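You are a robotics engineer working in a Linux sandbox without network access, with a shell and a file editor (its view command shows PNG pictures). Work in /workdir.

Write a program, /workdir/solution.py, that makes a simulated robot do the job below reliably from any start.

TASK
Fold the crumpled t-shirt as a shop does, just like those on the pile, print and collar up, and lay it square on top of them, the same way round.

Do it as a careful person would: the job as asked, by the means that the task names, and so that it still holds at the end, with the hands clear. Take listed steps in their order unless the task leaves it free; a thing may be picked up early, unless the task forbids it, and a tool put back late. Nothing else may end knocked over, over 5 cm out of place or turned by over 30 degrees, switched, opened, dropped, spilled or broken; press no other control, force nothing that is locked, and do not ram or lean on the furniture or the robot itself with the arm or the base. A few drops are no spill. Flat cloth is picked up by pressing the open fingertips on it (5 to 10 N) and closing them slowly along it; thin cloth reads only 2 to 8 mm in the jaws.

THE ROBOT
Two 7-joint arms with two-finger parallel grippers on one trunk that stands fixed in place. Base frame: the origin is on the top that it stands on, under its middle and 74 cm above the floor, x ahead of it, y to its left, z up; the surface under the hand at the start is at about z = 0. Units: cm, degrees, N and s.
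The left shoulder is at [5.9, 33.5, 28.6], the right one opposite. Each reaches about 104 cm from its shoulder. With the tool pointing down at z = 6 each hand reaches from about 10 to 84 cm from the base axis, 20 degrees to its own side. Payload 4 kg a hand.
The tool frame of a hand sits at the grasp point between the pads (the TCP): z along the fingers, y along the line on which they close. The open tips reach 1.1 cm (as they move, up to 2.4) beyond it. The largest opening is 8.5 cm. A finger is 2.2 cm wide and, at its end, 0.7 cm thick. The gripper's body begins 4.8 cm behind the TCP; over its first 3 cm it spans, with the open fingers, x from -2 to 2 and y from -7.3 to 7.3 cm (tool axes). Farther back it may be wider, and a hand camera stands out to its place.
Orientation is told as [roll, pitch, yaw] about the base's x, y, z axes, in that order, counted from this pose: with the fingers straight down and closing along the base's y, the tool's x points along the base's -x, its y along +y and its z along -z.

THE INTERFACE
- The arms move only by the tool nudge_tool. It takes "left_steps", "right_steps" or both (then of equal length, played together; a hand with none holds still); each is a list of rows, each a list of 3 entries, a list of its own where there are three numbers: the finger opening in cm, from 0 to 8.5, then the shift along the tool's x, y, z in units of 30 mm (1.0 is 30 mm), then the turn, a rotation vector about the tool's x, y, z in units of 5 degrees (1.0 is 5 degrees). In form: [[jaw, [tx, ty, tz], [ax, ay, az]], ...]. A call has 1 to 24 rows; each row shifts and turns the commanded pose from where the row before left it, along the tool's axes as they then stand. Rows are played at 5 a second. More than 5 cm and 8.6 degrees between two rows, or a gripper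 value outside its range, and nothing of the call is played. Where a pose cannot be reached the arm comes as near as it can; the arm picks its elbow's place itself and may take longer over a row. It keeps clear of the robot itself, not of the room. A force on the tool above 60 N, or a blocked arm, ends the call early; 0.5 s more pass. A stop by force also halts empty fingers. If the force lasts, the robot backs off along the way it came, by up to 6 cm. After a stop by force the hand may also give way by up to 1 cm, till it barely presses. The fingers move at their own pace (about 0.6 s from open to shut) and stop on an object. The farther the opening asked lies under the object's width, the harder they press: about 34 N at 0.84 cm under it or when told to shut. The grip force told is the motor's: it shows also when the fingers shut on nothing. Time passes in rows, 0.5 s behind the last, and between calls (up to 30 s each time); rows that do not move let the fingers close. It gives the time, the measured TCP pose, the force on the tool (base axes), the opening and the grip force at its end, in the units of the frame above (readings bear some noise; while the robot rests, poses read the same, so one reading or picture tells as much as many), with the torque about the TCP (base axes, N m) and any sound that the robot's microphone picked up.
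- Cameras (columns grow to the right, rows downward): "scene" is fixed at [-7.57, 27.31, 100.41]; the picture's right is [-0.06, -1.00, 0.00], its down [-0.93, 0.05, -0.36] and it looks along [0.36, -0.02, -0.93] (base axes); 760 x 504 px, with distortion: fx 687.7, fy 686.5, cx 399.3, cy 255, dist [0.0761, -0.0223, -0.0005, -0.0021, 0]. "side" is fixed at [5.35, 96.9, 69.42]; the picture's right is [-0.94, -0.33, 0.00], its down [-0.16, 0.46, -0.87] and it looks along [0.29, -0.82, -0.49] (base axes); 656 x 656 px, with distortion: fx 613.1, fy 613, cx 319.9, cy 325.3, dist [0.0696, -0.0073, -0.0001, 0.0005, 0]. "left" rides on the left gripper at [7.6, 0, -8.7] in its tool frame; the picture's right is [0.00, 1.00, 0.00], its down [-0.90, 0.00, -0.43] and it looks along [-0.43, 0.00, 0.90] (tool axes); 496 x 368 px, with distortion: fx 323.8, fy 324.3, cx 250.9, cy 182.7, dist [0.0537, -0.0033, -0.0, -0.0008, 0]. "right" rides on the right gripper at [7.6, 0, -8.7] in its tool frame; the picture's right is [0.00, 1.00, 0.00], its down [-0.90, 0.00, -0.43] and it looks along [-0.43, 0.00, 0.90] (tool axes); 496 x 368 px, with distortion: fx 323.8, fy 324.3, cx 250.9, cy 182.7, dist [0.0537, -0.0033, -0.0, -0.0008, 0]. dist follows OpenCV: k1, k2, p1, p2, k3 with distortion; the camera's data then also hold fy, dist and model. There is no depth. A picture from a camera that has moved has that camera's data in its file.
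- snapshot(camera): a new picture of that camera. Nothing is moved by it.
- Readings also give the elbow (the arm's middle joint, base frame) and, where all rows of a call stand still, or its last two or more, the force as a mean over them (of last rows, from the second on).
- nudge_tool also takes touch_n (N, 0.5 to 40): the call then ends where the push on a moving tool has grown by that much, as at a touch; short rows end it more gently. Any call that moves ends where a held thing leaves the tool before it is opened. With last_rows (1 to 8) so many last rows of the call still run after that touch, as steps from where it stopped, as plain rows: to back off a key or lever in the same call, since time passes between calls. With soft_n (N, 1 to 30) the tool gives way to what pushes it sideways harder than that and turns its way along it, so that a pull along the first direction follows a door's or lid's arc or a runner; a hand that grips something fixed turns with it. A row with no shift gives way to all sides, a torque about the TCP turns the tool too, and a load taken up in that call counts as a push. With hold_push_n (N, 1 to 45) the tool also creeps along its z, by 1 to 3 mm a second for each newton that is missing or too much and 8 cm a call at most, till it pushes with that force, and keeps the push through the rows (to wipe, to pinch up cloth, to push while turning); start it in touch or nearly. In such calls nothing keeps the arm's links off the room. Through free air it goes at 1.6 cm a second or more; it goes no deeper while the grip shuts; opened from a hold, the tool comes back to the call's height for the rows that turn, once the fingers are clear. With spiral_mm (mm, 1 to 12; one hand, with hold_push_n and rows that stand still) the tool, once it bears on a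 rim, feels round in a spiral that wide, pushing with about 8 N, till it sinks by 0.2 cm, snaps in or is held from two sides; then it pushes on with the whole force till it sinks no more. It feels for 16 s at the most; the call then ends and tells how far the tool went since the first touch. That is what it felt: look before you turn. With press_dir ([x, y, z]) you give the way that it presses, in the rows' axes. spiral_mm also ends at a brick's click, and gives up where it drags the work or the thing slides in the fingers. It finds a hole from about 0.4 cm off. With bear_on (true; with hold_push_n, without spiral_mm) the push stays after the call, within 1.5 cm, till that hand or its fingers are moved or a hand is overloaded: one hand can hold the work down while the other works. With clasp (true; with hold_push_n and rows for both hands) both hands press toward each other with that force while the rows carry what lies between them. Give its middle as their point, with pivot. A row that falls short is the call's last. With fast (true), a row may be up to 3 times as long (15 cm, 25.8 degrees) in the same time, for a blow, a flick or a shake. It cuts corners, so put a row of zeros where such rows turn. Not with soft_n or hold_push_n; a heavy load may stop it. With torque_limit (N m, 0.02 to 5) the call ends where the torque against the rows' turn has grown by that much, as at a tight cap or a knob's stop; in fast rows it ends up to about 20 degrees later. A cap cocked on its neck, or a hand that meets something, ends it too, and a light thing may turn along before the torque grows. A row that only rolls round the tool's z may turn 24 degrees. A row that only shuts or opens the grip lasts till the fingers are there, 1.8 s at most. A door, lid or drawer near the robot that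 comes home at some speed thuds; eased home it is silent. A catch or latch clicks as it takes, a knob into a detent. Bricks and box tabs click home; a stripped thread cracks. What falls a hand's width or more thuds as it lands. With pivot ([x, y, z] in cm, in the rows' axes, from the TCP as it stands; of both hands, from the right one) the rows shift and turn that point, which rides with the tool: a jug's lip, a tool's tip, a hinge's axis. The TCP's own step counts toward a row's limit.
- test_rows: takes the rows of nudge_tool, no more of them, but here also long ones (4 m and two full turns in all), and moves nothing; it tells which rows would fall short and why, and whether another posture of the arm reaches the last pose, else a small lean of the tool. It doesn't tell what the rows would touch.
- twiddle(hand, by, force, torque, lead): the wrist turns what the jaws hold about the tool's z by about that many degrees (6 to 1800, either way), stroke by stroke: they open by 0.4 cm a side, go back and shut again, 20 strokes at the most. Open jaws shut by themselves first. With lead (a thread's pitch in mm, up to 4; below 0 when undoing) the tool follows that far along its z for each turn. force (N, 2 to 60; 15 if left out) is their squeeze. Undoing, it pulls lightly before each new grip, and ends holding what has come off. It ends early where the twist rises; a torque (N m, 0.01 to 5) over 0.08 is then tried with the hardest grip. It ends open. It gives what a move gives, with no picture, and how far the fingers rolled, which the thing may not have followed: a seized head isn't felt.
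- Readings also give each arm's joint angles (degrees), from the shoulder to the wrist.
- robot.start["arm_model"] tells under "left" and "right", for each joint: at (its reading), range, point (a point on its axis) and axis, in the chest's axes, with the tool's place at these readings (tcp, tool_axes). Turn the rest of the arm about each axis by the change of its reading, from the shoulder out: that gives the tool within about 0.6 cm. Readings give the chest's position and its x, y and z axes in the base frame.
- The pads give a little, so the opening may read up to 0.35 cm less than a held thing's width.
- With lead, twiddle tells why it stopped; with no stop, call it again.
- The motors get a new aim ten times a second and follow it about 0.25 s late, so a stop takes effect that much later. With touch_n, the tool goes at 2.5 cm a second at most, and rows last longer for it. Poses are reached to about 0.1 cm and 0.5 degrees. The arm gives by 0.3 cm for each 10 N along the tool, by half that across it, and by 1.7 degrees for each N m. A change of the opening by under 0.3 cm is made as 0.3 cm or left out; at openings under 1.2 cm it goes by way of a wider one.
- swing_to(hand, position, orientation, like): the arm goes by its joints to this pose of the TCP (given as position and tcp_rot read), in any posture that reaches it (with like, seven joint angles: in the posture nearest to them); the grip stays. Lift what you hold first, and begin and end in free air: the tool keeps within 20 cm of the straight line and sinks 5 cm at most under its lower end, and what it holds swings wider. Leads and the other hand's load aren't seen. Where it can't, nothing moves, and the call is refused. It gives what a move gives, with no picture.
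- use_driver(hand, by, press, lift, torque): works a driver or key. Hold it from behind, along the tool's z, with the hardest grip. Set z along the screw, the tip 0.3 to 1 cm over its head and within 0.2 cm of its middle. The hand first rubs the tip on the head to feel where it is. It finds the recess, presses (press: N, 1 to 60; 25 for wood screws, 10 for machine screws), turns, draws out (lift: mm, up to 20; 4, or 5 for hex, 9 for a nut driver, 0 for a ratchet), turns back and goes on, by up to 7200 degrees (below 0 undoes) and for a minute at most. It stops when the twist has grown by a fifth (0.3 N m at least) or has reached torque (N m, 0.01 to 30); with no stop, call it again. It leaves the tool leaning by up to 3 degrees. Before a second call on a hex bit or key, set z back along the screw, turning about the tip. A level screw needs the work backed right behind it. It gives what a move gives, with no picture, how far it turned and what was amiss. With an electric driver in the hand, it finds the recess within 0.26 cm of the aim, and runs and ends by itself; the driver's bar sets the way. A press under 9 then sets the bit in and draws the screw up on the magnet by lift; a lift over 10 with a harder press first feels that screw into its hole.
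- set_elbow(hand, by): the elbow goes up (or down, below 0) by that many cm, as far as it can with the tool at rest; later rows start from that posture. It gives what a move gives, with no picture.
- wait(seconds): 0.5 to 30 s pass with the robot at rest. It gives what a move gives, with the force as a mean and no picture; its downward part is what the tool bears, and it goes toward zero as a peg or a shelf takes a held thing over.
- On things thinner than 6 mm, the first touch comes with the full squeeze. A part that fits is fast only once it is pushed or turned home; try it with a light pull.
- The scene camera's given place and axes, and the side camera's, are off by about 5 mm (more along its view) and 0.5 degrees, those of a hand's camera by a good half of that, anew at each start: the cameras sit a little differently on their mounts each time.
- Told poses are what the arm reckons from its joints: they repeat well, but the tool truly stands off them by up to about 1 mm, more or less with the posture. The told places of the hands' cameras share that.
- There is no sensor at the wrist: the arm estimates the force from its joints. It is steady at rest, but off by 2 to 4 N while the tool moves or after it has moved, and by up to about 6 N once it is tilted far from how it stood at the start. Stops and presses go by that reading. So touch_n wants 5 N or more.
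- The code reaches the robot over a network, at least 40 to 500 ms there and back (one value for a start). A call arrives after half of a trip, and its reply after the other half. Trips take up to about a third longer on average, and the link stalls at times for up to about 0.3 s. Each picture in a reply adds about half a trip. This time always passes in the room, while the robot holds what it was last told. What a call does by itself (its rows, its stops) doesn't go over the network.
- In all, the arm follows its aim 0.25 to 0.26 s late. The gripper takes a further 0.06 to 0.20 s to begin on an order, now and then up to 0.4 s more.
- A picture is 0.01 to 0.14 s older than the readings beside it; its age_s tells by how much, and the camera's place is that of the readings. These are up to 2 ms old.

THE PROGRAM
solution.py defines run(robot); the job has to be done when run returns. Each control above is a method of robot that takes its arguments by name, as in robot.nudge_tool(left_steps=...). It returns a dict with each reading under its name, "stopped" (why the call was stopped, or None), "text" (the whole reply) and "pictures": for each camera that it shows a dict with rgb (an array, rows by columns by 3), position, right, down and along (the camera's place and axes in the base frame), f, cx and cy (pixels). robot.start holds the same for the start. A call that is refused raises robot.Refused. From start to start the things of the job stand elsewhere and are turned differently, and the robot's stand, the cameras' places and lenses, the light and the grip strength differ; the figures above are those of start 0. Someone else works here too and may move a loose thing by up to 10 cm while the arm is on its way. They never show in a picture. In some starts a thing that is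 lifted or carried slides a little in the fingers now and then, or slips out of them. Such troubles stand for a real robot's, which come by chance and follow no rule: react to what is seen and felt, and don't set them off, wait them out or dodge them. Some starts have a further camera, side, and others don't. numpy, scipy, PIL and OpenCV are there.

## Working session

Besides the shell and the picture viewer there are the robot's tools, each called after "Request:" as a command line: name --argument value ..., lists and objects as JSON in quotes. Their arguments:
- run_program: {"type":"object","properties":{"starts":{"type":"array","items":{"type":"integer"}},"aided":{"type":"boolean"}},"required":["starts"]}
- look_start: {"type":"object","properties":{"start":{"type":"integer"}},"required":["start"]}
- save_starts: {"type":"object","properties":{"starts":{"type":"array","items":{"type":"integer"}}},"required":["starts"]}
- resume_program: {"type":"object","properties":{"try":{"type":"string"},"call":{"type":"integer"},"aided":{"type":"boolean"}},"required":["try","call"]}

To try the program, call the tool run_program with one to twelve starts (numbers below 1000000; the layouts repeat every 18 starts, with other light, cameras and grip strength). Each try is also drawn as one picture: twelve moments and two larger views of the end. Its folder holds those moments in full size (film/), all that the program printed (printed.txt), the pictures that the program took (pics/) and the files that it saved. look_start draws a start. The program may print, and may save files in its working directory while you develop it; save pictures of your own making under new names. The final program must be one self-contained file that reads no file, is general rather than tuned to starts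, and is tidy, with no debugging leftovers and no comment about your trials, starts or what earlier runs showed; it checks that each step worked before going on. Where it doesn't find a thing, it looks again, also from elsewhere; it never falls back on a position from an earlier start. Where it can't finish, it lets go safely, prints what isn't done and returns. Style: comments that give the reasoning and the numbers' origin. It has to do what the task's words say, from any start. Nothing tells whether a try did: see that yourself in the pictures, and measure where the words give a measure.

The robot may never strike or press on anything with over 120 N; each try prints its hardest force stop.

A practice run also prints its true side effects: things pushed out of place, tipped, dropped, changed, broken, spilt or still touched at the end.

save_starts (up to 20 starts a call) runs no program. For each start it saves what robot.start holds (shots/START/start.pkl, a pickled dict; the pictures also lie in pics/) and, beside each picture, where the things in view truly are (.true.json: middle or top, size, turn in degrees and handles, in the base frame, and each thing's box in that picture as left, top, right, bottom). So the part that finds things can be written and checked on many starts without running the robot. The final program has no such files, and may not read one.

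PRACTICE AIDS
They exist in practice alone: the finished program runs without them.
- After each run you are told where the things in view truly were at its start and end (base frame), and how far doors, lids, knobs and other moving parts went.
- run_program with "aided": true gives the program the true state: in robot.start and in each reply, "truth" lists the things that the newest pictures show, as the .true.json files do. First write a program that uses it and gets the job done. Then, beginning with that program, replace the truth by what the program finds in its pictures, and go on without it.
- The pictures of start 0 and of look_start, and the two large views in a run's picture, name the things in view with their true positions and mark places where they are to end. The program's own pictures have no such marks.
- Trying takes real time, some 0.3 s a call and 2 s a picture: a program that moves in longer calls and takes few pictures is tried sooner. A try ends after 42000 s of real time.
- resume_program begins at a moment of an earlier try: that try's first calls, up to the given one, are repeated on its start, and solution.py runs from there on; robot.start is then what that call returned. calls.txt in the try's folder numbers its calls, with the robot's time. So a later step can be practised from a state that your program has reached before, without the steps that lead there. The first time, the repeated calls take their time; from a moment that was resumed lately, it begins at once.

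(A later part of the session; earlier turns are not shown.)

```bash
cd /workdir; ls; ls runs 2>/dev/null | tail -30; cat t_fin.py; cat ends/028.txt
```

```text
big.py
build.sh
dev
dev_016
dev_024
dev_026
dev_027
dev_028
dev_029
dev_old
dig.sh
dry.py
dv.py
ed.py
ends
endview.py
fake.py
final.sh
geo.py
mkres.py
mont.py
pics
pinches.py
raw.py
runs
seq.py
sheet.py
shots
show.py
solution.py
start0
t_all.py
t_c1.py
t_c2.py
t_chk.py
t_col.py
t_col2.py
t_col3.py
t_col4.py
t_del.py
t_end.py
t_f1.py
t_fin.py
t_fl.py
t_g.py
t_hem.py
t_j1.py
t_k.py
t_l1.py
t_l2.py
t_lay.py
t_lo.py
t_log.py
t_mask.py
t_nk.py
t_nk2.py
t_p1.py
t_p2.py
t_p3.py
t_pil.py
t_pile0.py
t_pk2.py
t_pm.py
t_pr.py
t_pr2.py
t_pr3.py
t_q.py
t_rel.py
t_ridge.py
t_room.py
t_rough.py
t_s.py
t_seq.py
t_sl2.py
t_slide.py
t_some.py
t_sw.py
t_t1.py
t_tow.py
t_w1.py
t_w2.py
t_wall.py
t_y.py
tables.pkl
view
027_start63
027_start64
027_start65
027_start66
027_start68
027_start69
028_start108
028_start109
028_start110
028_start111
028_start112
028_start113
028_start114
028_start115
028_start116
028_start117
028_start118
028_start119
029_start120
029_start121
029_start122
029_start123
029_start124
029_start125
029_start126
029_start127
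029_start128
029_start129
029_start130
029_start131
"""t_fin.py RUN : last picture of each unaided try, with the true top shirt of the pile (ends/RUN.txt: start x y yaw)"""
from dv import *
import sys
def rawcam(f):
    c=json.load(open(f[:-4]+'.json')); c={k:(np.array(v,float) if isinstance(v,list) else v) for k,v in c.items()}
    c['rgb']=balanced(cv2.imread(f)[:,:,::-1]); c['hidden']=np.zeros(c['rgb'].shape[:2],bool); return c
if __name__=='__main__':
    ims=[]
    for l in open(f'ends/{sys.argv[1]}.txt'):
        s,x,y,yaw=l.split(); x,y,yaw=float(x),float(y),float(yaw)
        if len(sys.argv)>2 and s not in sys.argv[2:]: continue
        f=sorted(glob.glob(f'runs/{sys.argv[1]}_start{s}/pics/*.png'),key=lambda f:int(f.split('/')[-1].split('_')[0]))[-1]; c=rawcam(f)
        F=Frame(np.array([x,y]),yaw+90); ch=Chart((x,y),16,12,yaw)
        im=ch.warp(c,7.5,c['rgb'])[0]; im=(255*(im.clip(0,255)/255)**.75).astype(np.uint8).copy()
        cv2.polylines(im,[ch.pixel(F.world(np.array([(-1,-1),(1,-1),(1,1),(-1,1)])*(9.45,11.45))).astype(np.int32)],True,(255,0,0),1); im=im[::-1].copy()
        cv2.putText(im,s,(3,14),0,.5,(220,0,0),1); ims.append(im)
    tile(ims,min(4,len(ims)),'view/a.png')
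108 20.3 -14.3 -108
109 35.5 -44.8 -79
110 15.6 -53.4 -93
111 28.6 -36.4 -56
112 17.6 -52.3 -105
113 28.1 -26.5 -98
114 27.8 -33.2 -69
115 27.6 -14.1 -124
116 41.0 -27.2 -16
117 27.1 -41.8 -77
118 34.7 -46.2 -24
119 51.5 -43.9 -23
```

```bash
cd /workdir; cat dev/g_packet.py
```

```text
# ---------------------------------------------------------------- the folded shirt

def neck_by_print(disc_middle, skew):
    """The x of the neck in a frame in which the print lies so; good to about 0.6 cm."""
    return disc_middle[0] + DISC[1] * heading(skew)[1]


class Packet(Frame):
    """The folded shirt, from its middle. Its direction is the mean of what its print, its sides and its fold tell."""

    def __init__(self, shirt):
        disc_middle, collar, _ = shirt.print
        for _ in range(3):
            super().__init__(disc_middle, collar)
            self.outline = self.local(shirt.outline)
            ys, xs = np.arange(-6, 10, 1.5), np.arange(-6, 6.1, 1.5)
            left, right = (np.array([self.side_at(s, y) for y in ys]) for s in SIDES)
            fold = np.array([self.end_at(-1, x) for x in xs])
            slants = -np.polyfit(ys, (right - left) / 2, 1)[0], np.polyfit(xs, fold, 1)[0]
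            collar += (2 * np.degrees(slants[0]) + np.degrees(slants[1]) + wrap(shirt.print[1] - collar)) / 4
        top = np.percentile(self.outline[:, 1], 99)
        self.size = np.array([(left + right).mean(), top - fold.mean()])
        super().__init__(self.world(((right - left).mean() / 2, (top + fold.mean()) / 2)), self.collar)
        self.outline, self.disc = self.local(shirt.outline), self.local(disc_middle)
        self.skew = wrap(shirt.print[1] - self.collar)
        self.neck = self.neck_at(neck_by_print(self.disc, self.skew))
        self.jutting = (abs(self.outline) - self.size / 2).max()
        self.filled = shirt.area / self.size.prod()

    def fault(self, leeway):
        """What keeps it from being like the pile's shirts, if anything. The task allows 2.5 cm in size and 1.5 cm
        sticking out; on its way up it gains about 0.8 cm in width, and may lose a centimetre of squareness."""
        if (abs(self.size + (0.8, 0) - Pile.size) / (1.3, 1.8)).max() > leeway:
            return 'it measures %.1f by %.1f cm' % tuple(self.size)
        if max(self.jutting / 1.5, (1 - self.filled) / 0.12, abs(self.skew) / 7) > leeway:
            return 'it is not square'
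        collar_off = self.size[1] / 2 - self.disc[1] + DISC[1] - 0.3
        if max(abs(self.neck) / 1.7, abs(self.disc[0]) / 1.7, abs(collar_off) / 2) > leeway:
            return 'its collar is not in the middle of its edge'
        return None


FOOTPRINT = np.array([(x, y) for x in np.linspace(-9.5, 9.5, 9) for y in np.linspace(-11, 11, 9) if abs(x) > 9 or abs(y) > 10])


def sliding_course(room, start, goal):
    """Poses (x, y, collar) that lead the folded shirt from one frame to another, round the robot's feet and the
    pile: the cheapest way through a lattice of poses 3 cm and 12 degrees apart, smoothed."""
    cells = Chart(goal.world((1.5, 1.5)), 135, 1 / 3, goal.collar - 90).cells().reshape(-1, 2)
    cells, turn = cells[room.elbow_room(cells)[1] > 2], wrap(goal.collar - start.collar)
    collars = goal.collar - 12 * np.arange(min(round(turn / 12), 0) - 5, max(round(turn / 12), 0) + 6)
    poses = np.array([(*xy, collar) for collar in collars for xy in cells])
    outlines = poses[:, None, :2] + FOOTPRINT @ np.swapaxes(about(2, poses[:, 2] - 90)[:, :2, :2], 1, 2)
    blocked, edge = room.elbow_room(outlines)
    awkward = np.minimum(*(room.ease.low(h, poses[:, :2]) for h in HANDS))
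    # A corner that rubs along the pile rolls under, while one that overhangs the table by 2 cm comes to no harm.
    toll = 1 + awkward / 3 + (0.5 * np.maximum(2.5 - blocked, 0) ** 2 + np.maximum(3 - room.pile.distance(outlines), 0) ** 2
                              + 0.03 * np.maximum(1 - edge, 0) ** 2 + 0.5 * np.maximum(-2 - edge, 0) ** 2).sum(1)
    scale = (1, 1, 0.25)  # a turn by 4 degrees moves the corners by 1 cm
    tree, ends = cKDTree(poses * scale), np.array([[*start.origin, goal.collar - turn], [*goal.origin, goal.collar]])
    graph = tree.sparse_distance_matrix(tree, 5.3, output_type='coo_matrix')
    graph.data *= toll[graph.row] + toll[graph.col]
    first, last = tree.query(ends * scale)[1]
    way, before = [first], dijkstra(graph.tocsr(), indices=last, return_predecessors=True)[1]
    while before[way[-1]] >= 0:
        way.append(before[way[-1]])
    course = np.vstack([ends[0], poses[way[1:-1]], ends[1]])
    course[1:-1] = (course[:-2] + course[1:-1] + course[2:]) / 3
    return course


def slide(arms, poses):
    """Presses two open fingertips on the middle of the folded shirt and takes it along these poses, as far as
    one hand can go. Cloth clings to cloth and to the pads better than to the table, so it moves as one piece.
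    Returns where it is then."""
    room, options = arms.room, []
    # The fingertips stand near a diagonal: in line with the weave they sink in and drag the top layer alone.
    offset, pitch = np.array([(quarter + turn, pitch) for quarter in range(0, 360, 90) for turn in (30, 45, 60)
                              for pitch in range(-40, 41, 10)]).T
    yaws = poses[:, 2] + offset[:, None]
    R = leaned(yaws, np.moveaxis(heading(yaws), 0, -1) * pitch[:, None, None])
    tips = np.c_[poses[:, :2], np.zeros(len(poses))]
    for hand in HANDS:
        q, above = (joints_for(hand, tips + z * UP, R) for z in (0.5, APPROACH))
        room_left = np.minimum(slack(room, hand, q), slack(room, hand, above))
        room_left[:, 1:][abs(np.diff(q, axis=1)).max(-1) > 60] = -1
        count = np.cumprod(room_left > 0.4, axis=1).sum(1)
        for i in np.flatnonzero(count >= min(len(poses), 3)):
            cost = (len(poses) - count[i] + (pitch[i] / (20 if pitch[i] > 0 else 12)) ** 2
                    + max(2 - room_left[i, :count[i]].min(), 0) ** 2)
            options.append((cost, hand, R[i, :count[i]], q[i, :count[i]], above[i, 0]))
    for _, hand, R, q, first in sorted(options, key=lambda o: o[0])[:40]:
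        rest = parking(room, OTHER[hand], arm_balls(hand, q[::2])[:, 5::2].reshape(-1, 4))
        goals = {hand: first, OTHER[hand]: rest}
        if real_slack(room, {hand: np.vstack([first, q]), OTHER[hand]: rest[None]}) > 0 and arms.find_ways(goals) is not None:
            break
    else:
        raise Trouble('no hand can slide the folded shirt')
    note('SLIDE', hand, len(R), told_angles(R[0]).round(), len(poses), poses[::4].round().tolist())  #DBG
    arms.travel(goals)
    arms.jaw[hand] = 8.5
    path = [(tip + 0.5 * UP - TIP * axes[:, 2], axes) for tip, axes in zip(tips, R)]
    arms.must_play({hand: [(path[0][0] + 3 * UP, R[0]), path[0]]})
    # The force reading is off while the arm moves, so the depth is found at rest and then kept; the layers settle by 2.5 mm.
    arms.work_jaws({hand: [8.5] * 7}, hold_push_n=6)
    pressed = arms.pose(hand)[0] - path[0][0] - 0.25 * UP
    arms.play({hand: [(p + pressed, axes) for p, axes in path[1:]]}, stride=2.5)
    p, axes = arms.pose(hand)
    arms.play({hand: [(p + 3 * UP, axes), (p + (APPROACH + 1) * UP, axes)]})
    return (p + TIP * axes[:, 2])[:2]


class Climb:
    """Drawing the folded shirt on to the pile from the pile's collar side, by both ends of its fold. The loose
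    end stays pressed on the table or the pile all the way, and the pile's edge combs the lower half straight.
    The hands go high over that edge: a flatter pull would drag the pile's top shirt along."""
    INSET = 1.6  # with the jaws 4 cm open, one fingertip lands just beyond the fold, so no ridge is left behind it
    LIFT = [(0, .8), (-.5, 4), (-.5, 8), (1, 12)]  # ahead and up
    OVER = [(10, 9), (4, 11), (-2, 12.5), (-5.5, 9.5)]  # along the pile and above it
    # Short of where the fold is to lie, and above the pile. Let go in the air, the pinched pleat falls open;
    # pressed on the pile, it stays as a ridge.
    DOWN = [(4, 5.8), (3.2, 3.8), (2.9, 3.1)]

    opening = 4

    def __init__(self, frame, length):
        self.frame, self.length = frame, length

    def rows(self, pile, x):
        """The way of the fold's point at this x, as edge_ways takes it."""
        frame, out = self.frame, self.frame.collar + 180
        above = [[*pile.aim.world((x, y)), pile.top + z, out + wrap(pile.aim.collar - frame.collar)]
                 for y, z in self.OVER + [(y - self.length / 2, z) for y, z in self.DOWN]]
        rows = np.array(straight(frame.world((x, self.INSET - self.length / 2)), out, self.LIFT) + above)
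        rows[3] += (rows[4] - rows[3]) * (0.3, 0.3, 0, 0.3)
        return rows

    def choices(self, pile):
        # Where a hand cannot reach the far end of the fold, it takes hold nearer to the middle.
        for xs in ((-6.6, 6.6), (-4.5, 7), (-7, 4.5)):
            points = self.frame.world([(x, self.INSET - self.length / 2) for x in xs])
            yield edge_ways(points, self.frame.collar + 180, self.rows(pile, np.mean(xs)), play=15)

    def plan(self, room, tries=4):
        self.carry = next(filter(None, (plan_carry(room, ways, tries=tries) for ways in self.choices(room.pile))), None)
        return self.carry is not None

    def release(self, arms):
        let_go(arms, self.carry.hands, -1.8 * heading(arms.room.pile.collar), opening=3)


class OneHandClimb(Climb):
    """For a pile that only one hand can reach. The jaws gather the middle of the fold into a pleat, so that little
    is left to droop at either side, and spread it again by opening while they press on the pile."""
    INSET, DOWN, opening = 2.2, [(3, 5), (2.4, 3.2), (2.4, 2.2)], 8

    def choices(self, pile):
        rows = self.rows(pile, 0)
        yield [Way(rows[:, :3], rows[:, 3] - rows[0, 3], self.frame.collar + 90, play=0, give=0, ends_level=True)]

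    def release(self, arms):
        arms.work_jaws({self.carry.hands[0]: [0, 0, 0, 1.5, 3, 4.5, 6, 7.5, 8.5]}, hold_push_n=5)
        let_go(arms, self.carry.hands, opening=8.5)


def in_berth(pile, frame):
    x, y = pile.aim.local(frame.origin)
    return abs(x) < 11 and 23 < y < 31 and abs(wrap(frame.collar - pile.aim.collar)) < 22


def berths(room, length):
    """Frames at the pile's collar side from which to climb, the straightest and roomiest first.
    The jaws need 5.6 cm between their middle and the pile."""
    aim, found = room.pile.aim, []
    for x, turn in itertools.product(range(-9, 10, 3), range(-16, 17, 8)):
        cos, sin = heading(abs(turn))
        frame = Frame(aim.world((x, Pile.size[1] / 2 + 5.7 + 6.6 * sin + (length / 2 - Climb.INSET) * cos)), aim.collar + turn)
        blocked, edge = room.elbow_room(frame.world(FOOTPRINT))
        crowded = (np.maximum(0.5 - blocked, 0) ** 2).sum() / 9 + (np.maximum(-edge, 0) ** 2).sum() / 18
        found.append((crowded + (x / 5) ** 2 + (turn / 10) ** 2, frame))
    return [frame for _, frame in sorted(found, key=lambda f: f[0])]


def fault_on_pile(pile, packet, bare, cam, leeway):
    """What is amiss with the packet that was laid on the pile, as told by its print and by the cloth that shows
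    where the picture of the `bare` pile had none; None if nothing is."""
    prints = read_prints(cam, pile.centre, 20, pile.top + 2)
    if not prints:
        return 'its print does not show'
    disc_at, turn = pile.local(prints[0][0]), wrap(prints[0][1] - pile.collar)
    chart = Chart(pile.centre, 22, 4, pile.collar - 90)
    xy = pile.local(chart.cells())
    before, after = (chart.warp(c, pile.top + 2, cloth_pixels(c['rgb']))[0] > 0.5 for c in (bare, cam))
    before &= xy[..., 1] < pile.size[1] / 2  # beyond the collar lay the packet itself
    parts = ndimage.label(shrink(after, 1))[0]
    xy = xy[grow(parts == 1 + np.bincount(parts.ravel())[1:].argmax(), 1) & ~grow(before, 2)]
    # An edge that falls short of the pile's is teal on teal; it is reckoned from the print.
    signs = np.c_[SIDES, SIDES]
    body = disc_at - packet.disc + signs * packet.size / 2
    edges = np.percentile(np.vstack([xy, body]), (0, 100), axis=0)
    off, size = abs(edges - signs * pile.size / 2).max(), edges[1] - edges[0]
    note('ON PILE', disc_at.round(1), 'turn %.1f off %.1f' % (turn, off), size.round(1), abs(edges - body).max().round(1))  #DBG
    if max(off / 2, abs(turn) / 6.5) > leeway:
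        return 'it lies %.1f cm off and %.0f degrees askew' % (off, abs(turn))
    if abs(size - pile.size).max() > 2.2 * leeway:
        return 'it measures %.1f by %.1f cm' % tuple(size)
    if abs(neck_by_print(disc_at, turn)) > 2.2 * leeway:
        return 'its collar is not in the middle'
    # The body itself spreads by 0.6 cm a side, and what stands out by only 1 cm may be the pile's lower shirts.
    if ((abs(edges - body) > 0.6 + 1.5 * leeway) & (abs(edges) > pile.size / 2 + 1)).any():
        return 'part of it sticks out'
    return None


def take_off(arms):
    """Takes a shirt that lies badly off the pile, and puts it on the table."""
    room, pile = arms.room, arms.room.pile
    for xy in ((0, -8), (0, 0), (0, 7), (6, 0), (-6, 0)):
        tips = [at(pile.world(xy), pile.top + z) for z in (0.8, 5, 14, 24, 32)]
        carry = plan_carry(room, [Way(tips, 0, pile.collar, play=90)])
        if carry and arms.find_ways(carry.approach) is not None:
            if pinch(arms, carry, 5):
                arms.must_play(carry.paths(1))
                return free_hands(arms)
            let_go(arms, carry.hands)
    return patch(pile.centre, 26)
```

```bash
cd /workdir; cat dev/h_job.py; cat t_pil.py
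```

```text
# ---------------------------------------------------------------- choosing the next step

# How far out the side folds are pinched, at the shoulder and at the hem. The first rolls 0.9 cm farther out while the
# second is made, and the second 0.5 cm; the cross fold and the way on to the pile spread both to its half width.
FIRST_AT, SECOND_AT, STRIP_AT = np.array([7.45, 7.95]), np.array([7.85, 8.45]), 8.6
HALF_AT = -22.7  # where the cross fold is pinched: about the pile's length below the collar
SHOULDER_Y, HEM_Y = -3.4, -38.4


def note(*what):  #DBG
    pass  #DBG


def tip_lay(shirt, place):
    """By the one tip near this place; whatever then trails is a corner of the shirt."""
    tip, into = shirt.tip_near(place)
    return Lay([tip + 2.8 * into], [bearing(into)], bearing(-into), 0,
               np.array([(-3, 2), (3, 2), (11, -22), (9, -43), (-9, -43), (-11, -22)]), flips=(False,), play=45, spare=6)


def corner_lay(shirt, places, span, reserve, depth):
    """By the two tips near these places, whichever corners they are."""
    tips, intos = zip(*(shirt.tip_near(p) for p in places))
    points = [tip + 2.8 * into for tip, into in zip(tips, intos)]
    half = (span + reserve) / 2
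    shape = np.array([(-half, 1), (half, 1), (17, -8), (15, -depth), (-15, -depth), (-17, -8)])
    return Lay(points, [bearing(into) for into in intos], facing(points, shirt.centre), span, shape,
               reserve=reserve, splay=60, spare=max(depth - 34, 4))


class EdgeLay(Lay):
    """A lay by two points along one edge. `holds` tell for each where it is on the pattern, so that it is known
    how the shirt will lie, where it is on the table, and the bearing along which to close (None: across the edge)."""

    def __init__(self, fit, holds, span, flip=False, outline=PATTERN, **options):
        grips, points, closings = zip(*holds)
        out, self.grips = facing(points, fit.world(MIDDLE)), np.multiply(grips, (-1 if flip else 1, 1))
        self.middle, self.normal = self.grips.mean(0), facing(self.grips, MIDDLE)
        super().__init__(points, [out if c is None else c for c in closings], out, span,
                         (outline - self.middle) @ turn2(self.normal - 90), flips=(flip,), spare=8,
                         lean=0 if flip else 22, **options)

    def frame(self, end, toward):
        collar = toward + 90 - self.normal
        return Frame(end - turn2(collar - 90) @ self.middle, collar)


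def flat_hold(fit, x, y):
    return (x, y), fit.world((x, y)), None


def corner_hold(fit, corner, grip):
    tip, into = fit.shirt.tip_near(fit.world(corner), 5.5)
    return grip, tip + 2.8 * into, bearing(into)


def hem_hold(fit, side):
    return corner_hold(fit, (side * HALF_WIDTH, -LENGTH), (side * 14, -39))


def shoulder_open(fit, side):
    return fit.shown((side * 8, -0.3), (side * 13.5, -2.8), (side * 18, -5.8)) > 0.8


def side_lay(fit, side, flip):
    """By the hem's corner and the sleeve on one side. A flip folds the held edge over, which does least harm here."""
    if shoulder_open(fit, side):
        upper = flat_hold(fit, side * 17, -7.5)
    else:
        upper = corner_hold(fit, (side * 24, -10), (side * 21.5, -11))
    return EdgeLay(fit, [upper, hem_hold(fit, side)], 30, flip, reserve=8)


ARMS_DOWN = np.clip(PATTERN, (-20, -99), (20, 99))  # the sleeves droop when the shirt hangs by an end


def hem_lay(fit, flip):
    """By both corners of the hem, which lets the neck fall open."""
    return EdgeLay(fit, [hem_hold(fit, s) for s in SIDES], 25, flip, ARMS_DOWN, reserve=7)


def shoulder_lay(fit):
    """By both shoulders, which lets the hem fall open."""
    xs = [s * np.clip(fit.side_at(s, -6) - 2.5, 6.5, 12) for s in SIDES]
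    holds = [flat_hold(fit, x, fit.end_at(1, x) - 2.6) for x in xs]
    return EdgeLay(fit, holds, xs[1] - xs[0] + 0.4, outline=ARMS_DOWN, play=15)


def fold_line(fit, xs):
    """Where a side fold is pinched: just inside the shoulder seam and the hem."""
    return np.array([(xs[0], fit.end_at(1, xs[0]) - 2.8), (xs[1], fit.end_at(-1, xs[1]) + 2.8)])


def usual_fold_line(side):
    return np.c_[side * SECOND_AT, (SHOULDER_Y, HEM_Y)]


def folding_lay(fit, xs):
    """By a fold line: its flap hangs behind the body and ends up under it, and the other side falls open."""
    grips = fold_line(fit, xs)
    return EdgeLay(fit, [flat_hold(fit, *g) for g in grips], np.linalg.norm(grips[0] - grips[1]) + 0.4, play=15)


def first_fold(fit, side):
    """(how far that side's edge is from its place, the lay). The cloth lies in waves and sheared by up to 3 cm,
    so the pinches are measured from what is next to them: the neck, and the side's edge at the hem."""
    short = np.clip(HALF_WIDTH - np.median(fit.edge(side)[-3:]), -1, 3)
    return abs(short), folding_lay(fit, side * (FIRST_AT - (0, 0.8 * short)) + (fit.neck_at(0), 0))


def cross_line(middle=0.):
    return np.array([(middle + s * 6.4, HALF_AT) for s in SIDES])


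def plan_anywhere(arms, lay):
    return lay.plan(arms)


def plan_opening(arms, lay):
    """Placed so that the first fold is in reach."""
    def merit(ends, toward):
        frame = lay.frame(ends, toward)
        return sum(0.5 * arms.room.ease.pair(*map(frame.world, usual_fold_line(s))) for s in SIDES)

    return lay.plan(arms, merit)


def plan_folding(arms, lay):
    """Placed so that the other two folds are possible."""
    room = arms.room
    later = [(usual_fold_line(-np.sign(lay.middle[0])), SIDE_TUCK), (cross_line(), HEM_TUCK)]

    def merit(ends, toward):
        return sum(room.ease.pair(*map(lay.frame(ends, toward).world, grips)) for grips, _ in later)

    def check(end, toward):
        tucks = [Tuck(lay.frame(end, toward), *fold) for fold in later]
        if not all(tuck.plan(room) for tuck in tucks):
            return np.inf
        return sum(tuck.carry.strain / 3 + 2 * max(0.8 - tuck.carry.slack, 0) for tuck in tucks)

    return lay.plan(arms, merit, check)


def plan_bunch(arms, lay):
    """Placed so that two hands can reach both ends of what trails."""
    return lay.plan(arms, lambda ends, toward: 2 * arms.room.ease.pair(ends, ends - 38 * heading(toward)))


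class Job:
    """Looks at the shirt, takes the step that its state calls for, and looks again.
    Each step returns the points at which the shirt is to be looked for next."""
    ROUNDS = 80
    QUICK, SLOW = 10, 30  # the rounds from a heap to the pile: without mishap, and with slips and tangles
    PATIENCE = 8  # so many lays that lead to no fold tell of a tangle; it is then begun anew from one tip
    MISHAPS = 8
    CLIMBS = (Climb, OneHandClimb)
    LAY_WORTH = 8  # how much awkwardness of a plan weighs as much as one more lay

    def __init__(self, arms):
        self.arms, self.room = arms, arms.room
        self.steps, self.ends, self.used = [None], None, collections.Counter()
        self.rounds_left, self.at_pile = self.ROUNDS, False
        self.undone = 'the shirt is not yet spread out, folded or on the pile'
        # A cloth outline of an unforeseen shape can leave a fit or a search with nothing to work on: a ValueError.
        self.setbacks = (Trouble, ValueError, arms.robot.Refused)

    def leeway(self):
        """A factor on the checks' limits. They keep a fifth of the task's tolerances in hand for errors of
        measurement, as long as there is surely time to fold the shirt again."""
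        return 1 if self.rounds_left >= self.SLOW else 1.25

    def look(self, points):
        arms = self.arms
        try:
            return see_shirt(arms, points)
        except Trouble:
            return see_shirt(arms, take_off(arms) if self.at_pile else
                             patch(survey(arms, [arms.picture('scene')], self.room.pile), 24))

    def run(self):
        arms, room, pictures, mishaps = self.arms, self.room, self.arms.robot.start['pictures'], 0
        cams = [arms.mark(name, pictures[name]) for name in ('scene', 'side', 'left', 'right') if name in pictures]
        expected = patch(survey(arms, cams), 20)
        room.waiting = {h: drawn_in(room, h, arms.joints(h)) for h in HANDS}
        room.ease = Ease(room)
        while self.rounds_left:
            self.rounds_left -= 1
            try:
                expected = self.step(self.look(expected))
            except self.setbacks:
                note('TROUBLE', __import__('traceback').format_exc()[-400:])  #DBG
                mishaps += 1
                self.steps.append('mishap')
                if mishaps > self.MISHAPS:
                    raise
                put_down = free_hands(arms)
                expected = expected if put_down is None else put_down
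            if expected is None:
                return
        raise Trouble('it would not lie well enough')

    def step(self, shirt):
        fit, self.at_pile = Fit(shirt), False
        if shirt.print and shirt.area < 620 and fit.end_at(-1, 0) > -29:
            packet = Packet(shirt)
            note('PACKET', packet.size.round(1), 'jut %.1f fill %.2f' % (packet.jutting, packet.filled), packet.disc.round(1), 'neck %.1f skew %.1f' % (packet.neck, packet.skew), packet.fault(self.leeway()), [round(float(packet.side_at(1, y) + packet.side_at(-1, y)), 1) for y in range(8, -10, -4)], self.room.pile.local(packet.origin).round(1), round(wrap(packet.collar - self.room.pile.collar)))  #DBG
            self.used.clear()
            if not packet.fault(self.leeway()):
                return self.deliver(packet)
        elif shirt.print:
            expected = self.fold(fit)
            if expected is not None:
                return expected
        self.undone = 'the shirt is not yet spread out, folded or on the pile'
        return self.spread(Fit(shirt) if shirt.print else fit)

    def best_of(self, options):
        """Performs the best of the lays (further lays that it leaves to do, kind, lay, planner), if any can be
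        planned. A kind that was used lately without getting on counts for less."""
        best = None
        for to_go, kind, lay, planner in sorted(options, key=lambda o: o[0] + self.used[o[1], o[2].flips]):
            handicap = self.LAY_WORTH * (to_go + self.used[kind, lay.flips])
            if handicap + 2 > (best[0] if best else 4.5 * self.LAY_WORTH):
                break
            if planner(self.arms, lay) and (best is None or handicap + lay.cost < best[0]):
                best = handicap + lay.cost, kind, lay
            note('  option', kind, to_go, getattr(lay, 'cost', None))  #DBG
        if best is None:
            return None
        _, kind, lay = best
        note('LAY', kind, 'cost %.1f' % lay.cost, lay.end, round(lay.toward), 'flip', lay.flip, lay.carry.hands, 'strain %.1f slack %.1f' % (lay.carry.strain, lay.carry.slack))  #DBG
        self.used[kind, lay.flips] += 1
        held = lay.perform(self.arms)
        note('held', held)  #DBG
        self.steps.append(kind if held else 'slip')
        self.ends = lay.ends
        return lay.expected

    def spread(self, fit):
        """One step toward a shirt that lies open and face up."""
        shirt, kind, ends = fit.shirt, self.steps[-1], self.ends
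        hull = cv2.convexHull(shirt.outline.astype(np.float32))[:, 0]
        options = self.edge_lays(fit) if shirt.print or (shirt.area > 700 and fit.agreement > 0.3) else []
        if kind == 'tip':
            far = hull[np.linalg.norm(hull - ends[0], axis=1).argmax()]
            options.append((2, 'pair', corner_lay(shirt, [ends[0], far], 40, 2, 31), plan_anywhere))
        elif kind in ('pair', 'apex'):
            # What hung lowest between two corners is a third one.
            apex = hull[abs((hull - ends[0]) @ turn2(90) @ unit(ends[1] - ends[0])).argmax()]
            options += [(3, 'apex', corner_lay(shirt, [apex, end], 30, 6, 43), plan_anywhere) for end in ends]
        if shirt.area > 700:
            apart = np.linalg.norm(hull[:, None] - hull, axis=-1)
            widest = hull[list(np.unravel_index(apart.argmax(), apart.shape))]
            options.append((3.2, 'pair', corner_lay(shirt, widest, 40, 2, 31), plan_anywhere))
        expected = self.best_of(options) if {None, 'tip', 'tuck'} & set(self.steps[-self.PATIENCE:]) else None
        for place in sorted(hull, key=lambda p: -np.linalg.norm(p - shirt.centre))[::3]:
            if expected is None:
                self.used.clear()
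                expected = self.best_of([(0, 'tip', tip_lay(shirt, place), plan_bunch)])
        if expected is None:
            raise Trouble('no corner of the shirt is within reach')
        return expected

    def edge_lays(self, fit):
        """Hanging pulls out the folds that run along the held edge, so it is best held opposite to them."""
        up = fit.face_up()
        sides = [s for s in SIDES if fit.shown((s * HALF_WIDTH, -20), (s * HALF_WIDTH, 3 - LENGTH), within=1.8) > 0.7]
        neck = fit.shown((-9, -0.7), (-5.2, 1), (0, 0), (5.2, 1), (9, -0.7), within=1.8) > 0.85
        hem = fit.shown((-11, -LENGTH), (11, -LENGTH), within=2.2) > 0.8
        note('OPEN agreement %.2f' % fit.agreement, 'up', up, 'sides', sides, 'neck', neck, 'hem', hem)  #DBG
        options = []
        for s in sides:
            to_go, kind = (0.3, 'flank') if shoulder_open(fit, s) else (0.5 if neck and hem else 1, 'side')
            options.append((to_go + 0.3 * (not up), kind, side_lay(fit, s, not up)))
        if up and len(sides) == 1:  # a sleeve that is caught in the other side comes out only by being pulled
            options.append((1.8, 'sleeve', side_lay(fit, -sides[0], False)))
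        if hem:
            options.append((2 if not up else 1.6 if neck else 0.2, 'hem', hem_lay(fit, not up)))
        if neck and up:
            options.append((1.2 if hem else 0.8, 'shoulders', shoulder_lay(fit)))
        return [option + (plan_opening,) for option in options]

    def fold(self, fit):
        """One folding step for a shirt whose print shows; None if it does not lie well enough for any."""
        narrow = [s for s in SIDES if 4 < fit.edge(s).min() and fit.edge(s)[:-2].max() < 12.3]
        if narrow:
            fit.square_up(narrow)
        edges, skew = {s: fit.edge(s) for s in SIDES}, abs(wrap(fit.collar - fit.shirt.print[1]))

        def whole(side):
            return (-2.8 < fit.end_at(1, 0) < 2.5 and -1.6 < fit.end_at(1, 6 * side) < 2.5
                    and all(abs(fit.end_at(-1, x) + LENGTH) < 3.5 for x in (0, 6 * side)))

        due = STRIP_AT if len(narrow) == 2 else FIRST_AT.mean()
        even = [s for s in narrow if np.ptp(edges[s]) < 2.2 and whole(s)]
        folded = [s for s in even if skew < 6.5 and abs(edges[s].mean() - due) < 1.4]
        flat = [s for s in SIDES if edges[s].min() > 12.5 and whole(s)]
        note('FOLD?', 'folded', folded, 'flat', flat, 'skew %.1f neck %.1f' % (skew, fit.neck_at(9)), [np.round([fit.side_at(s, y) for y in range(-5, -39, -3)], 1).tolist() for s in SIDES], np.round([[fit.end_at(e, x) for x in (-8.5, -6, 0, 6, 8.5)] for e in (1, -1)], 1).tolist())  #DBG
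        if len(folded) == 2:
            grips = cross_line((edges[1][5:7] - edges[-1][5:7]).mean() / 2)
            self.undone = 'the shirt is folded lengthwise only, and not on the pile'
            if self.tuck(Tuck(fit, grips, HEM_TUCK), 4):
                return patch(fit.world((0, -14)), 16, 2)
        elif folded and flat:
            if self.tuck(Tuck(fit, fold_line(fit, flat[0] * SECOND_AT), SIDE_TUCK), 3.5):
                return patch(fit.world(MIDDLE), 24)
        if self.steps[-2:] == ['fold', 'fold']:  # what hanging by the side has not opened twice, it will not
            return None
        # With no side flat, it is hung by one of its folds, which opens the other.
        lays = [first_fold(fit, s) for s in flat] \
            or [(0, folding_lay(fit, s * (edges[s][[0, -1]] - 2))) for s in folded or even]
        return self.best_of([(off / 4, 'fold', lay, plan_folding) for off, lay in lays])

    def tuck(self, tuck, opening):
        if not (tuck.plan(self.room, tries=6) and self.arms.find_ways(tuck.carry.approach) is not None):
            return False
        note('TUCK', tuck.carry.hands, 'strain %.1f slack %.1f' % (tuck.carry.strain, tuck.carry.slack))  #DBG
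        self.steps.append('tuck')
        carry_out(self.arms, tuck.carry, tuck.out, opening)
        return True

    def deliver(self, packet):
        """One step toward the top of the pile; None when the shirt lies there as it should."""
        arms, room, length = self.arms, self.room, packet.size[1]
        self.undone = 'the shirt is folded, but not on the pile'
        bare = self.pile_picture(0) if in_berth(room.pile, packet) else None
        if bare:
            note_pile(room, bare)
        for kind in self.CLIMBS:
            climb = kind(packet, length)
            if bare and in_berth(room.pile, packet) and climb.plan(room, tries=8) \
                    and arms.find_ways(climb.carry.approach) is not None:
                note('CLIMB', climb.carry.hands, 'strain %.1f slack %.1f' % (climb.carry.strain, climb.carry.slack), [t.leans[[0, -1]].round().tolist() for t in climb.carry.tracks])  #DBG
                return self.stack(climb, packet, bare)
            for berth in berths(room, length)[:14]:
                if kind(berth, length).plan(room):
                    return patch(slide(arms, sliding_course(room, packet, berth)), 16, 2)
        raise Trouble('no hand can reach over the pile')

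    def pile_picture(self, above):
        pile = self.room.pile
        return look_at(self.arms, patch(pile.centre, 16, pile.top + above), heights=(38, 44))

    def stack(self, climb, packet, bare):
        arms, carry, pile = self.arms, climb.carry, self.room.pile
        if not pinch(arms, carry, climb.opening):
            let_go(arms, carry.hands)
            return patch(packet.origin, 16, 2)
        self.at_pile = True
        arms.must_play(carry.paths(1), stride=3)
        if holding(arms, carry.hands) != carry.hands:
            return free_hands(arms)
        climb.release(arms)
        fault = fault_on_pile(pile, packet, bare, self.pile_picture(2), self.leeway())
        note('FAULT', fault)  #DBG
        if fault and self.rounds_left < self.QUICK:
            print('Not done: the shirt is on the pile, but %s.' % fault)
        elif fault:
            return take_off(arms)
        return None


def run(robot):
    job = Job(Arms(robot, Room()))
    try:
        job.run()
    except job.setbacks as trouble:
        print('Not done: %s (%s).' % (job.undone, trouble))
        free_hands(job.arms)
"""t_pil.py RUN START: where the pile's top print is in each picture"""
from t_log import *
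pile=piles(sys.argv[1])[sys.argv[2]]
for f in sorted(glob.glob(f'runs/{sys.argv[1]}_start{sys.argv[2]}/pics/*.png'),key=lambda f:int(f.split('/')[-1].split('_')[0])):
    c=rawcam(f); P=[p for p in read_prints(c,pile.centre,14,6.2) if np.linalg.norm(p[0]-pile.centre)<11]
    if P: print(f.split('/')[-1],(pile.local(P[0][0])+(0,2.25)).round(1),round(wrap(P[0][1]-pile.collar)),round(P[0][2],2))
```

```bash
cd /workdir; cat > ends/029.txt <<E
120 27.1 -37.2 -93
121 38.2 -44.5 -34
122 0.9 52.1 74
123 15.6 -59.5 -108
124 38.9 -33.9 -12
125 25.6 -15.4 -68
126 20.4 -14.3 -107
127 32.1 -45.3 -77
128 12.7 -52.8 -99
129 28.6 -36.4 -56
130 17.6 -52.3 -105
131 28.0 -26.5 -98
E
python3 t_fin.py 029; ls runs/029_start120; ls runs/029_start120/film; cat runs/029_start120/printed.txt | tail -30; tail -25 runs/029_start120/calls.txt | cut -c1-250
```

```text
calls.txt
film
film.png
pics
printed.txt
solution.py
00_0s.png
01_29s.png
02_54s.png
03_79s.png
04_105s.png
05_126s.png
06_156s.png
07_184s.png
08_232s.png
09_299s.png
10_358s.png
11_411s.png
103 327.9 s swing_to
104 329.4 s nudge_tool
105 329.8 s snapshot
106 338.7 s swing_to
107 345.3 s swing_to
108 348.1 s swing_to
109 349.6 s nudge_tool
110 351.9 s nudge_tool
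111 357.6 s nudge_tool
112 359.1 s nudge_tool
113 362.3 s swing_to
114 362.7 s snapshot
115 366.4 s swing_to
116 366.8 s snapshot
117 374.1 s swing_to
118 383.3 s swing_to
119 384.9 s nudge_tool
120 388.2 s nudge_tool
121 393.2 s nudge_tool
122 395.1 s nudge_tool
123 396.6 s nudge_tool
124 403.9 s swing_to
125 408.2 s swing_to
126 410.1 s nudge_tool
127 410.5 s snapshot
```

View /workdir/view/a.png

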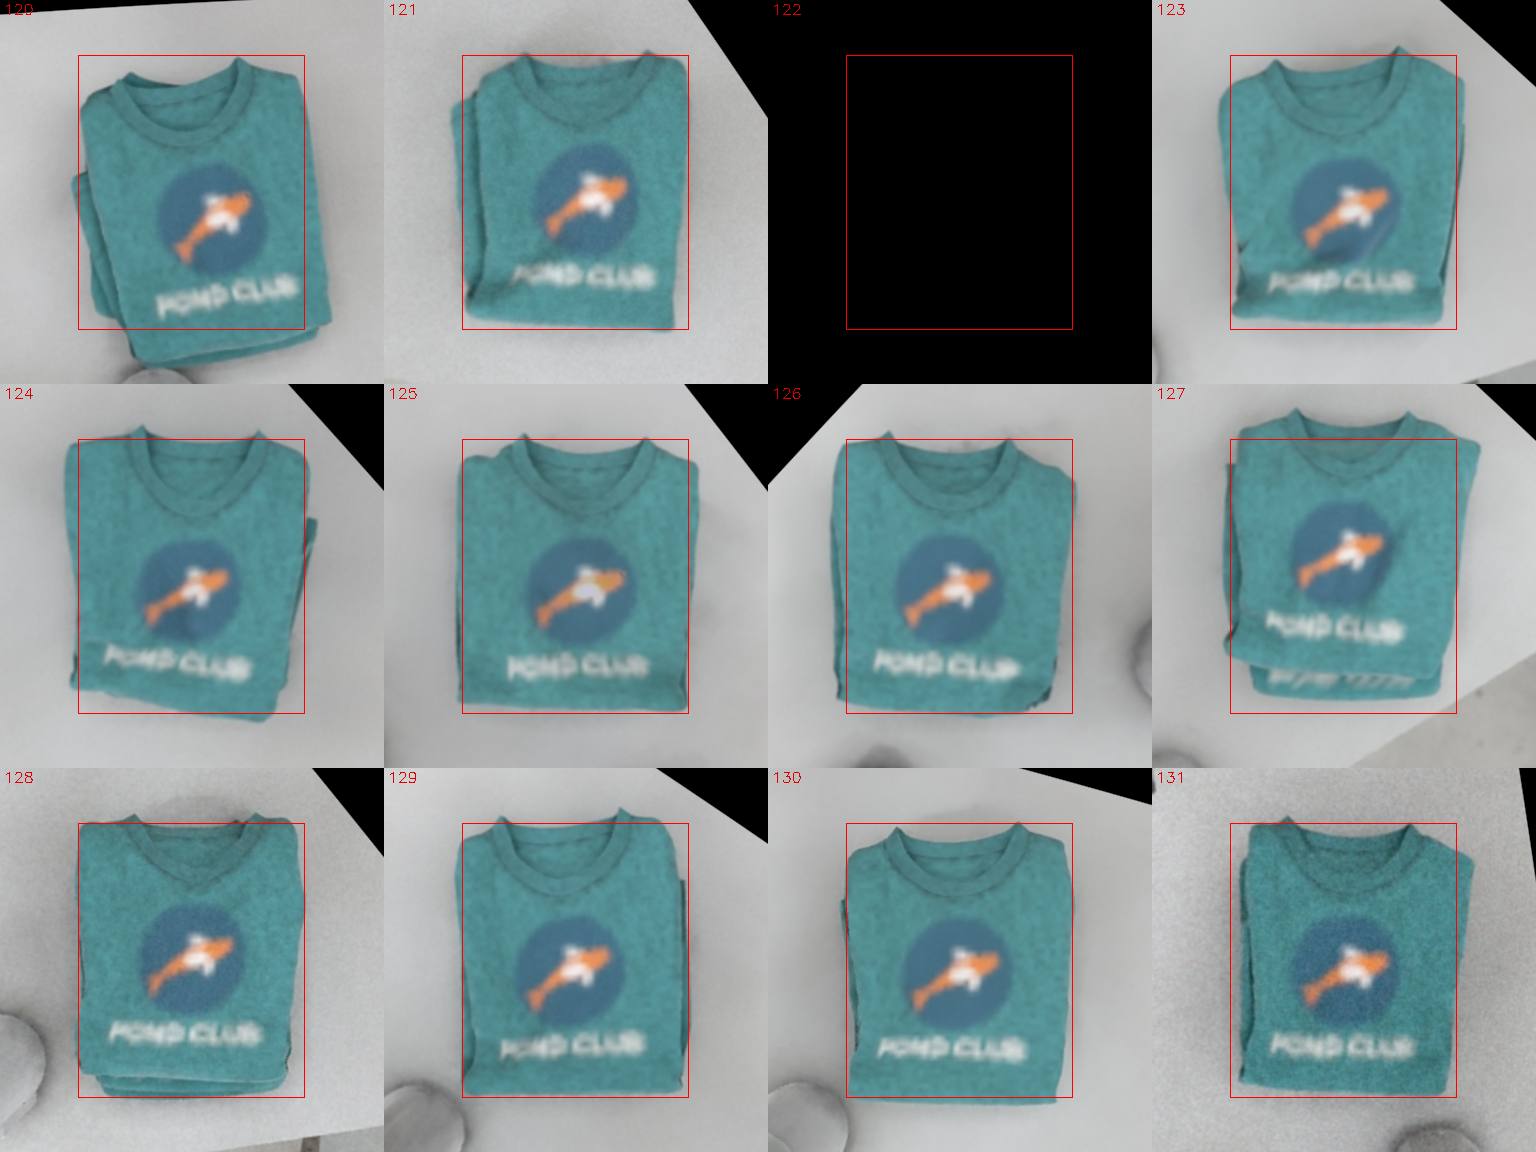

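```bash
cd /workdir; cat t_log.py; for s in 120 127 128 124; do echo == $s; python3 t_pil.py 029 $s; done
```

```text
"""t_log.py RUN [starts]: the program's checks, redone on the pictures of unaided tries"""
from t_fin import *
import types
def pics(run,s): return sorted(glob.glob(f'runs/{run}_start{s}/pics/*.png'),key=lambda f:int(f.split('/')[-1].split('_')[0]))[4:]
def sight(f,pile):
    c=rawcam(f); room=types.SimpleNamespace(corners=np.array([(-90,-120),(120,-120),(120,120),(-90,120.)]),pile=pile)
    teal=cloth_pixels(c['rgb'])&~pile.covers(c); v,u=np.nonzero(teal)
    if len(u)<300: return None,c
    near=np.median(on_plane(c,np.c_[u,v][::20],1),0)
    return Sighting(room,[c],near,2 if c['position'][2]<50 else .8),c
def piles(run):
    P={}
    for l in open(f'ends/{run}.txt'):
        s,x,y,yaw=l.split(); P[s]=Pile(np.array([float(x),float(y)])-2.25*heading(float(yaw)+90),float(yaw)+90,6.2)
    return P
if __name__=='__main__':
  for s,pile in piles(sys.argv[1]).items():
    if len(sys.argv)>2 and s not in sys.argv[2:]: continue
    print('==',s)
    for f in pics(sys.argv[1],s):
        name=f.split('/')[-1][:-4]; shirt,c=sight(f,pile)
        P=read_prints(c,pile.centre,8,8.2)
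        if P and P[0][2]<5.1 and (shirt is None or shirt.area<200):
            print(name,'   ONPILE',pile.local(P[0][0]).round(1),'turn %.1f'%wrap(P[0][1]-pile.collar),fault_on_pile(pile,c)); continue
        if shirt is None or not shirt.area or not shirt.print or shirt.area>1150: continue
        fit=Fit(shirt); cut='CUT' if len(shirt.cut_off)>=24 else ''
        if shirt.area<620 and fit.end_at(-1,0)>-29:
            p=Packet(shirt); print(name,'  PACKET',p.size.round(1),'jut %.1f fill %.2f'%(p.jutting,p.filled),p.disc.round(1),'neck %.1f skew %.1f'%(p.neck,p.skew),p.fault(),cut,pile.local(p.origin).round(0)); continue
        narrow=[k for k in SIDES if 4<fit.edge(k).min() and fit.edge(k)[:-2].max()<12.3]
        if not narrow: continue
        fit.square_up(narrow); E={k:fit.edge(k) for k in SIDES}; skew=abs(wrap(fit.collar-shirt.print[1]))
        whole=lambda k:(-2.8<fit.end_at(1,0)<2.5 and -1.6<fit.end_at(1,6*k)<2.5 and all(abs(fit.end_at(-1,x)+LENGTH)<3.5 for x in (0,6*k)))
        due=STRIP_AT if len(narrow)==2 else FIRST_AT.mean()
        print(name,'STRIP' if len(narrow)==2 else 'half',[f"{k}: {E[k].mean():.1f} ptp {np.ptp(E[k]):.1f} {'' if whole(k) else 'NOTWHOLE'}" for k in narrow],'skew %.1f neck %.1f'%(skew,fit.neck_at(9)),'ok' if all(skew<6.5 and abs(E[k].mean()-due)<1.4 and np.ptp(E[k])<2.2 and whole(k) for k in narrow) else 'REJ',cut)
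== 120
000_scene.png [ 1.2 -1.9] 12 4.61
148_right.png [ 1.5 -1.3] 12 4.59
161_right.png [ 1.7 -0.1] 8 4.68
== 127
000_scene.png [0.1 3.6] -2 4.66
000_side.png [0.5 3.3] -1 4.59
003_left.png [-0.6  3.4] -1 4.59
044_right.png [-0.7  4. ] -3 4.51
101_right.png [-0.8  4. ] -5 4.51
113_left.png [-0.2  3.4] -7 4.55
136_right.png [0.1 4. ] 9 4.53
138_right.png [0.  3.2] -2 4.54
152_right.png [0.4 4.4] -5 4.47
164_right.png [-0.1  3.6] -2 4.56
193_right.png [-0.7  4. ] -1 4.47
220_right.png [-0.2  3.4] -1 4.53
231_left.png [-0.3  3.4] -3 4.55
254_right.png [-0.2  3.2] -2 4.59
267_right.png [-0.2  4.1] -3 4.57
== 128
000_scene.png [-0.4  3.1] 6 4.67
000_side.png [-0.1  1.5] -1 4.69
067_left.png [-0.5  2.7] 7 4.52
140_right.png [0.7 2.8] 6 4.72
156_right.png [0.5 2.6] 2 4.68
167_right.png [-0.1  1.7] 0 4.58
303_right.png [-0.6  1.9] 0 4.66
315_right.png [0.  2.2] -2 4.78
== 124
000_right.png [-0.9 -2.2] 8 4.67
000_side.png [-0.3 -2. ] -3 4.68
013_left.png [-1.4 -2.1] 1 4.51
126_right.png [-0.9 -0.9] 0 4.58
169_right.png [-0.9 -0.8] 0 4.56
187_right.png [-0.7 -0.9] 1 4.55
210_right.png [-1.2 -0.8] 1 4.51
283_right.png [-0.5 -1.2] 0 4.63
294_right.png [1.2 1.3] -3 4.74
305_right.png [-0.7 -0.2] -1 4.58
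380_right.png [-0.7 -0.4] -2 4.57
453_left.png [-1.  -1.5] -4 4.57
489_right.png [-0.7 -0.6] -3 4.6
614_right.png [-0.2 -0.2] -3 4.59
626_right.png [-0.7 -0.3] -3 4.59
647_right.png [-0.3 -0.6] -3 4.6
658_right.png [-0.3  1. ] -6 4.51
```

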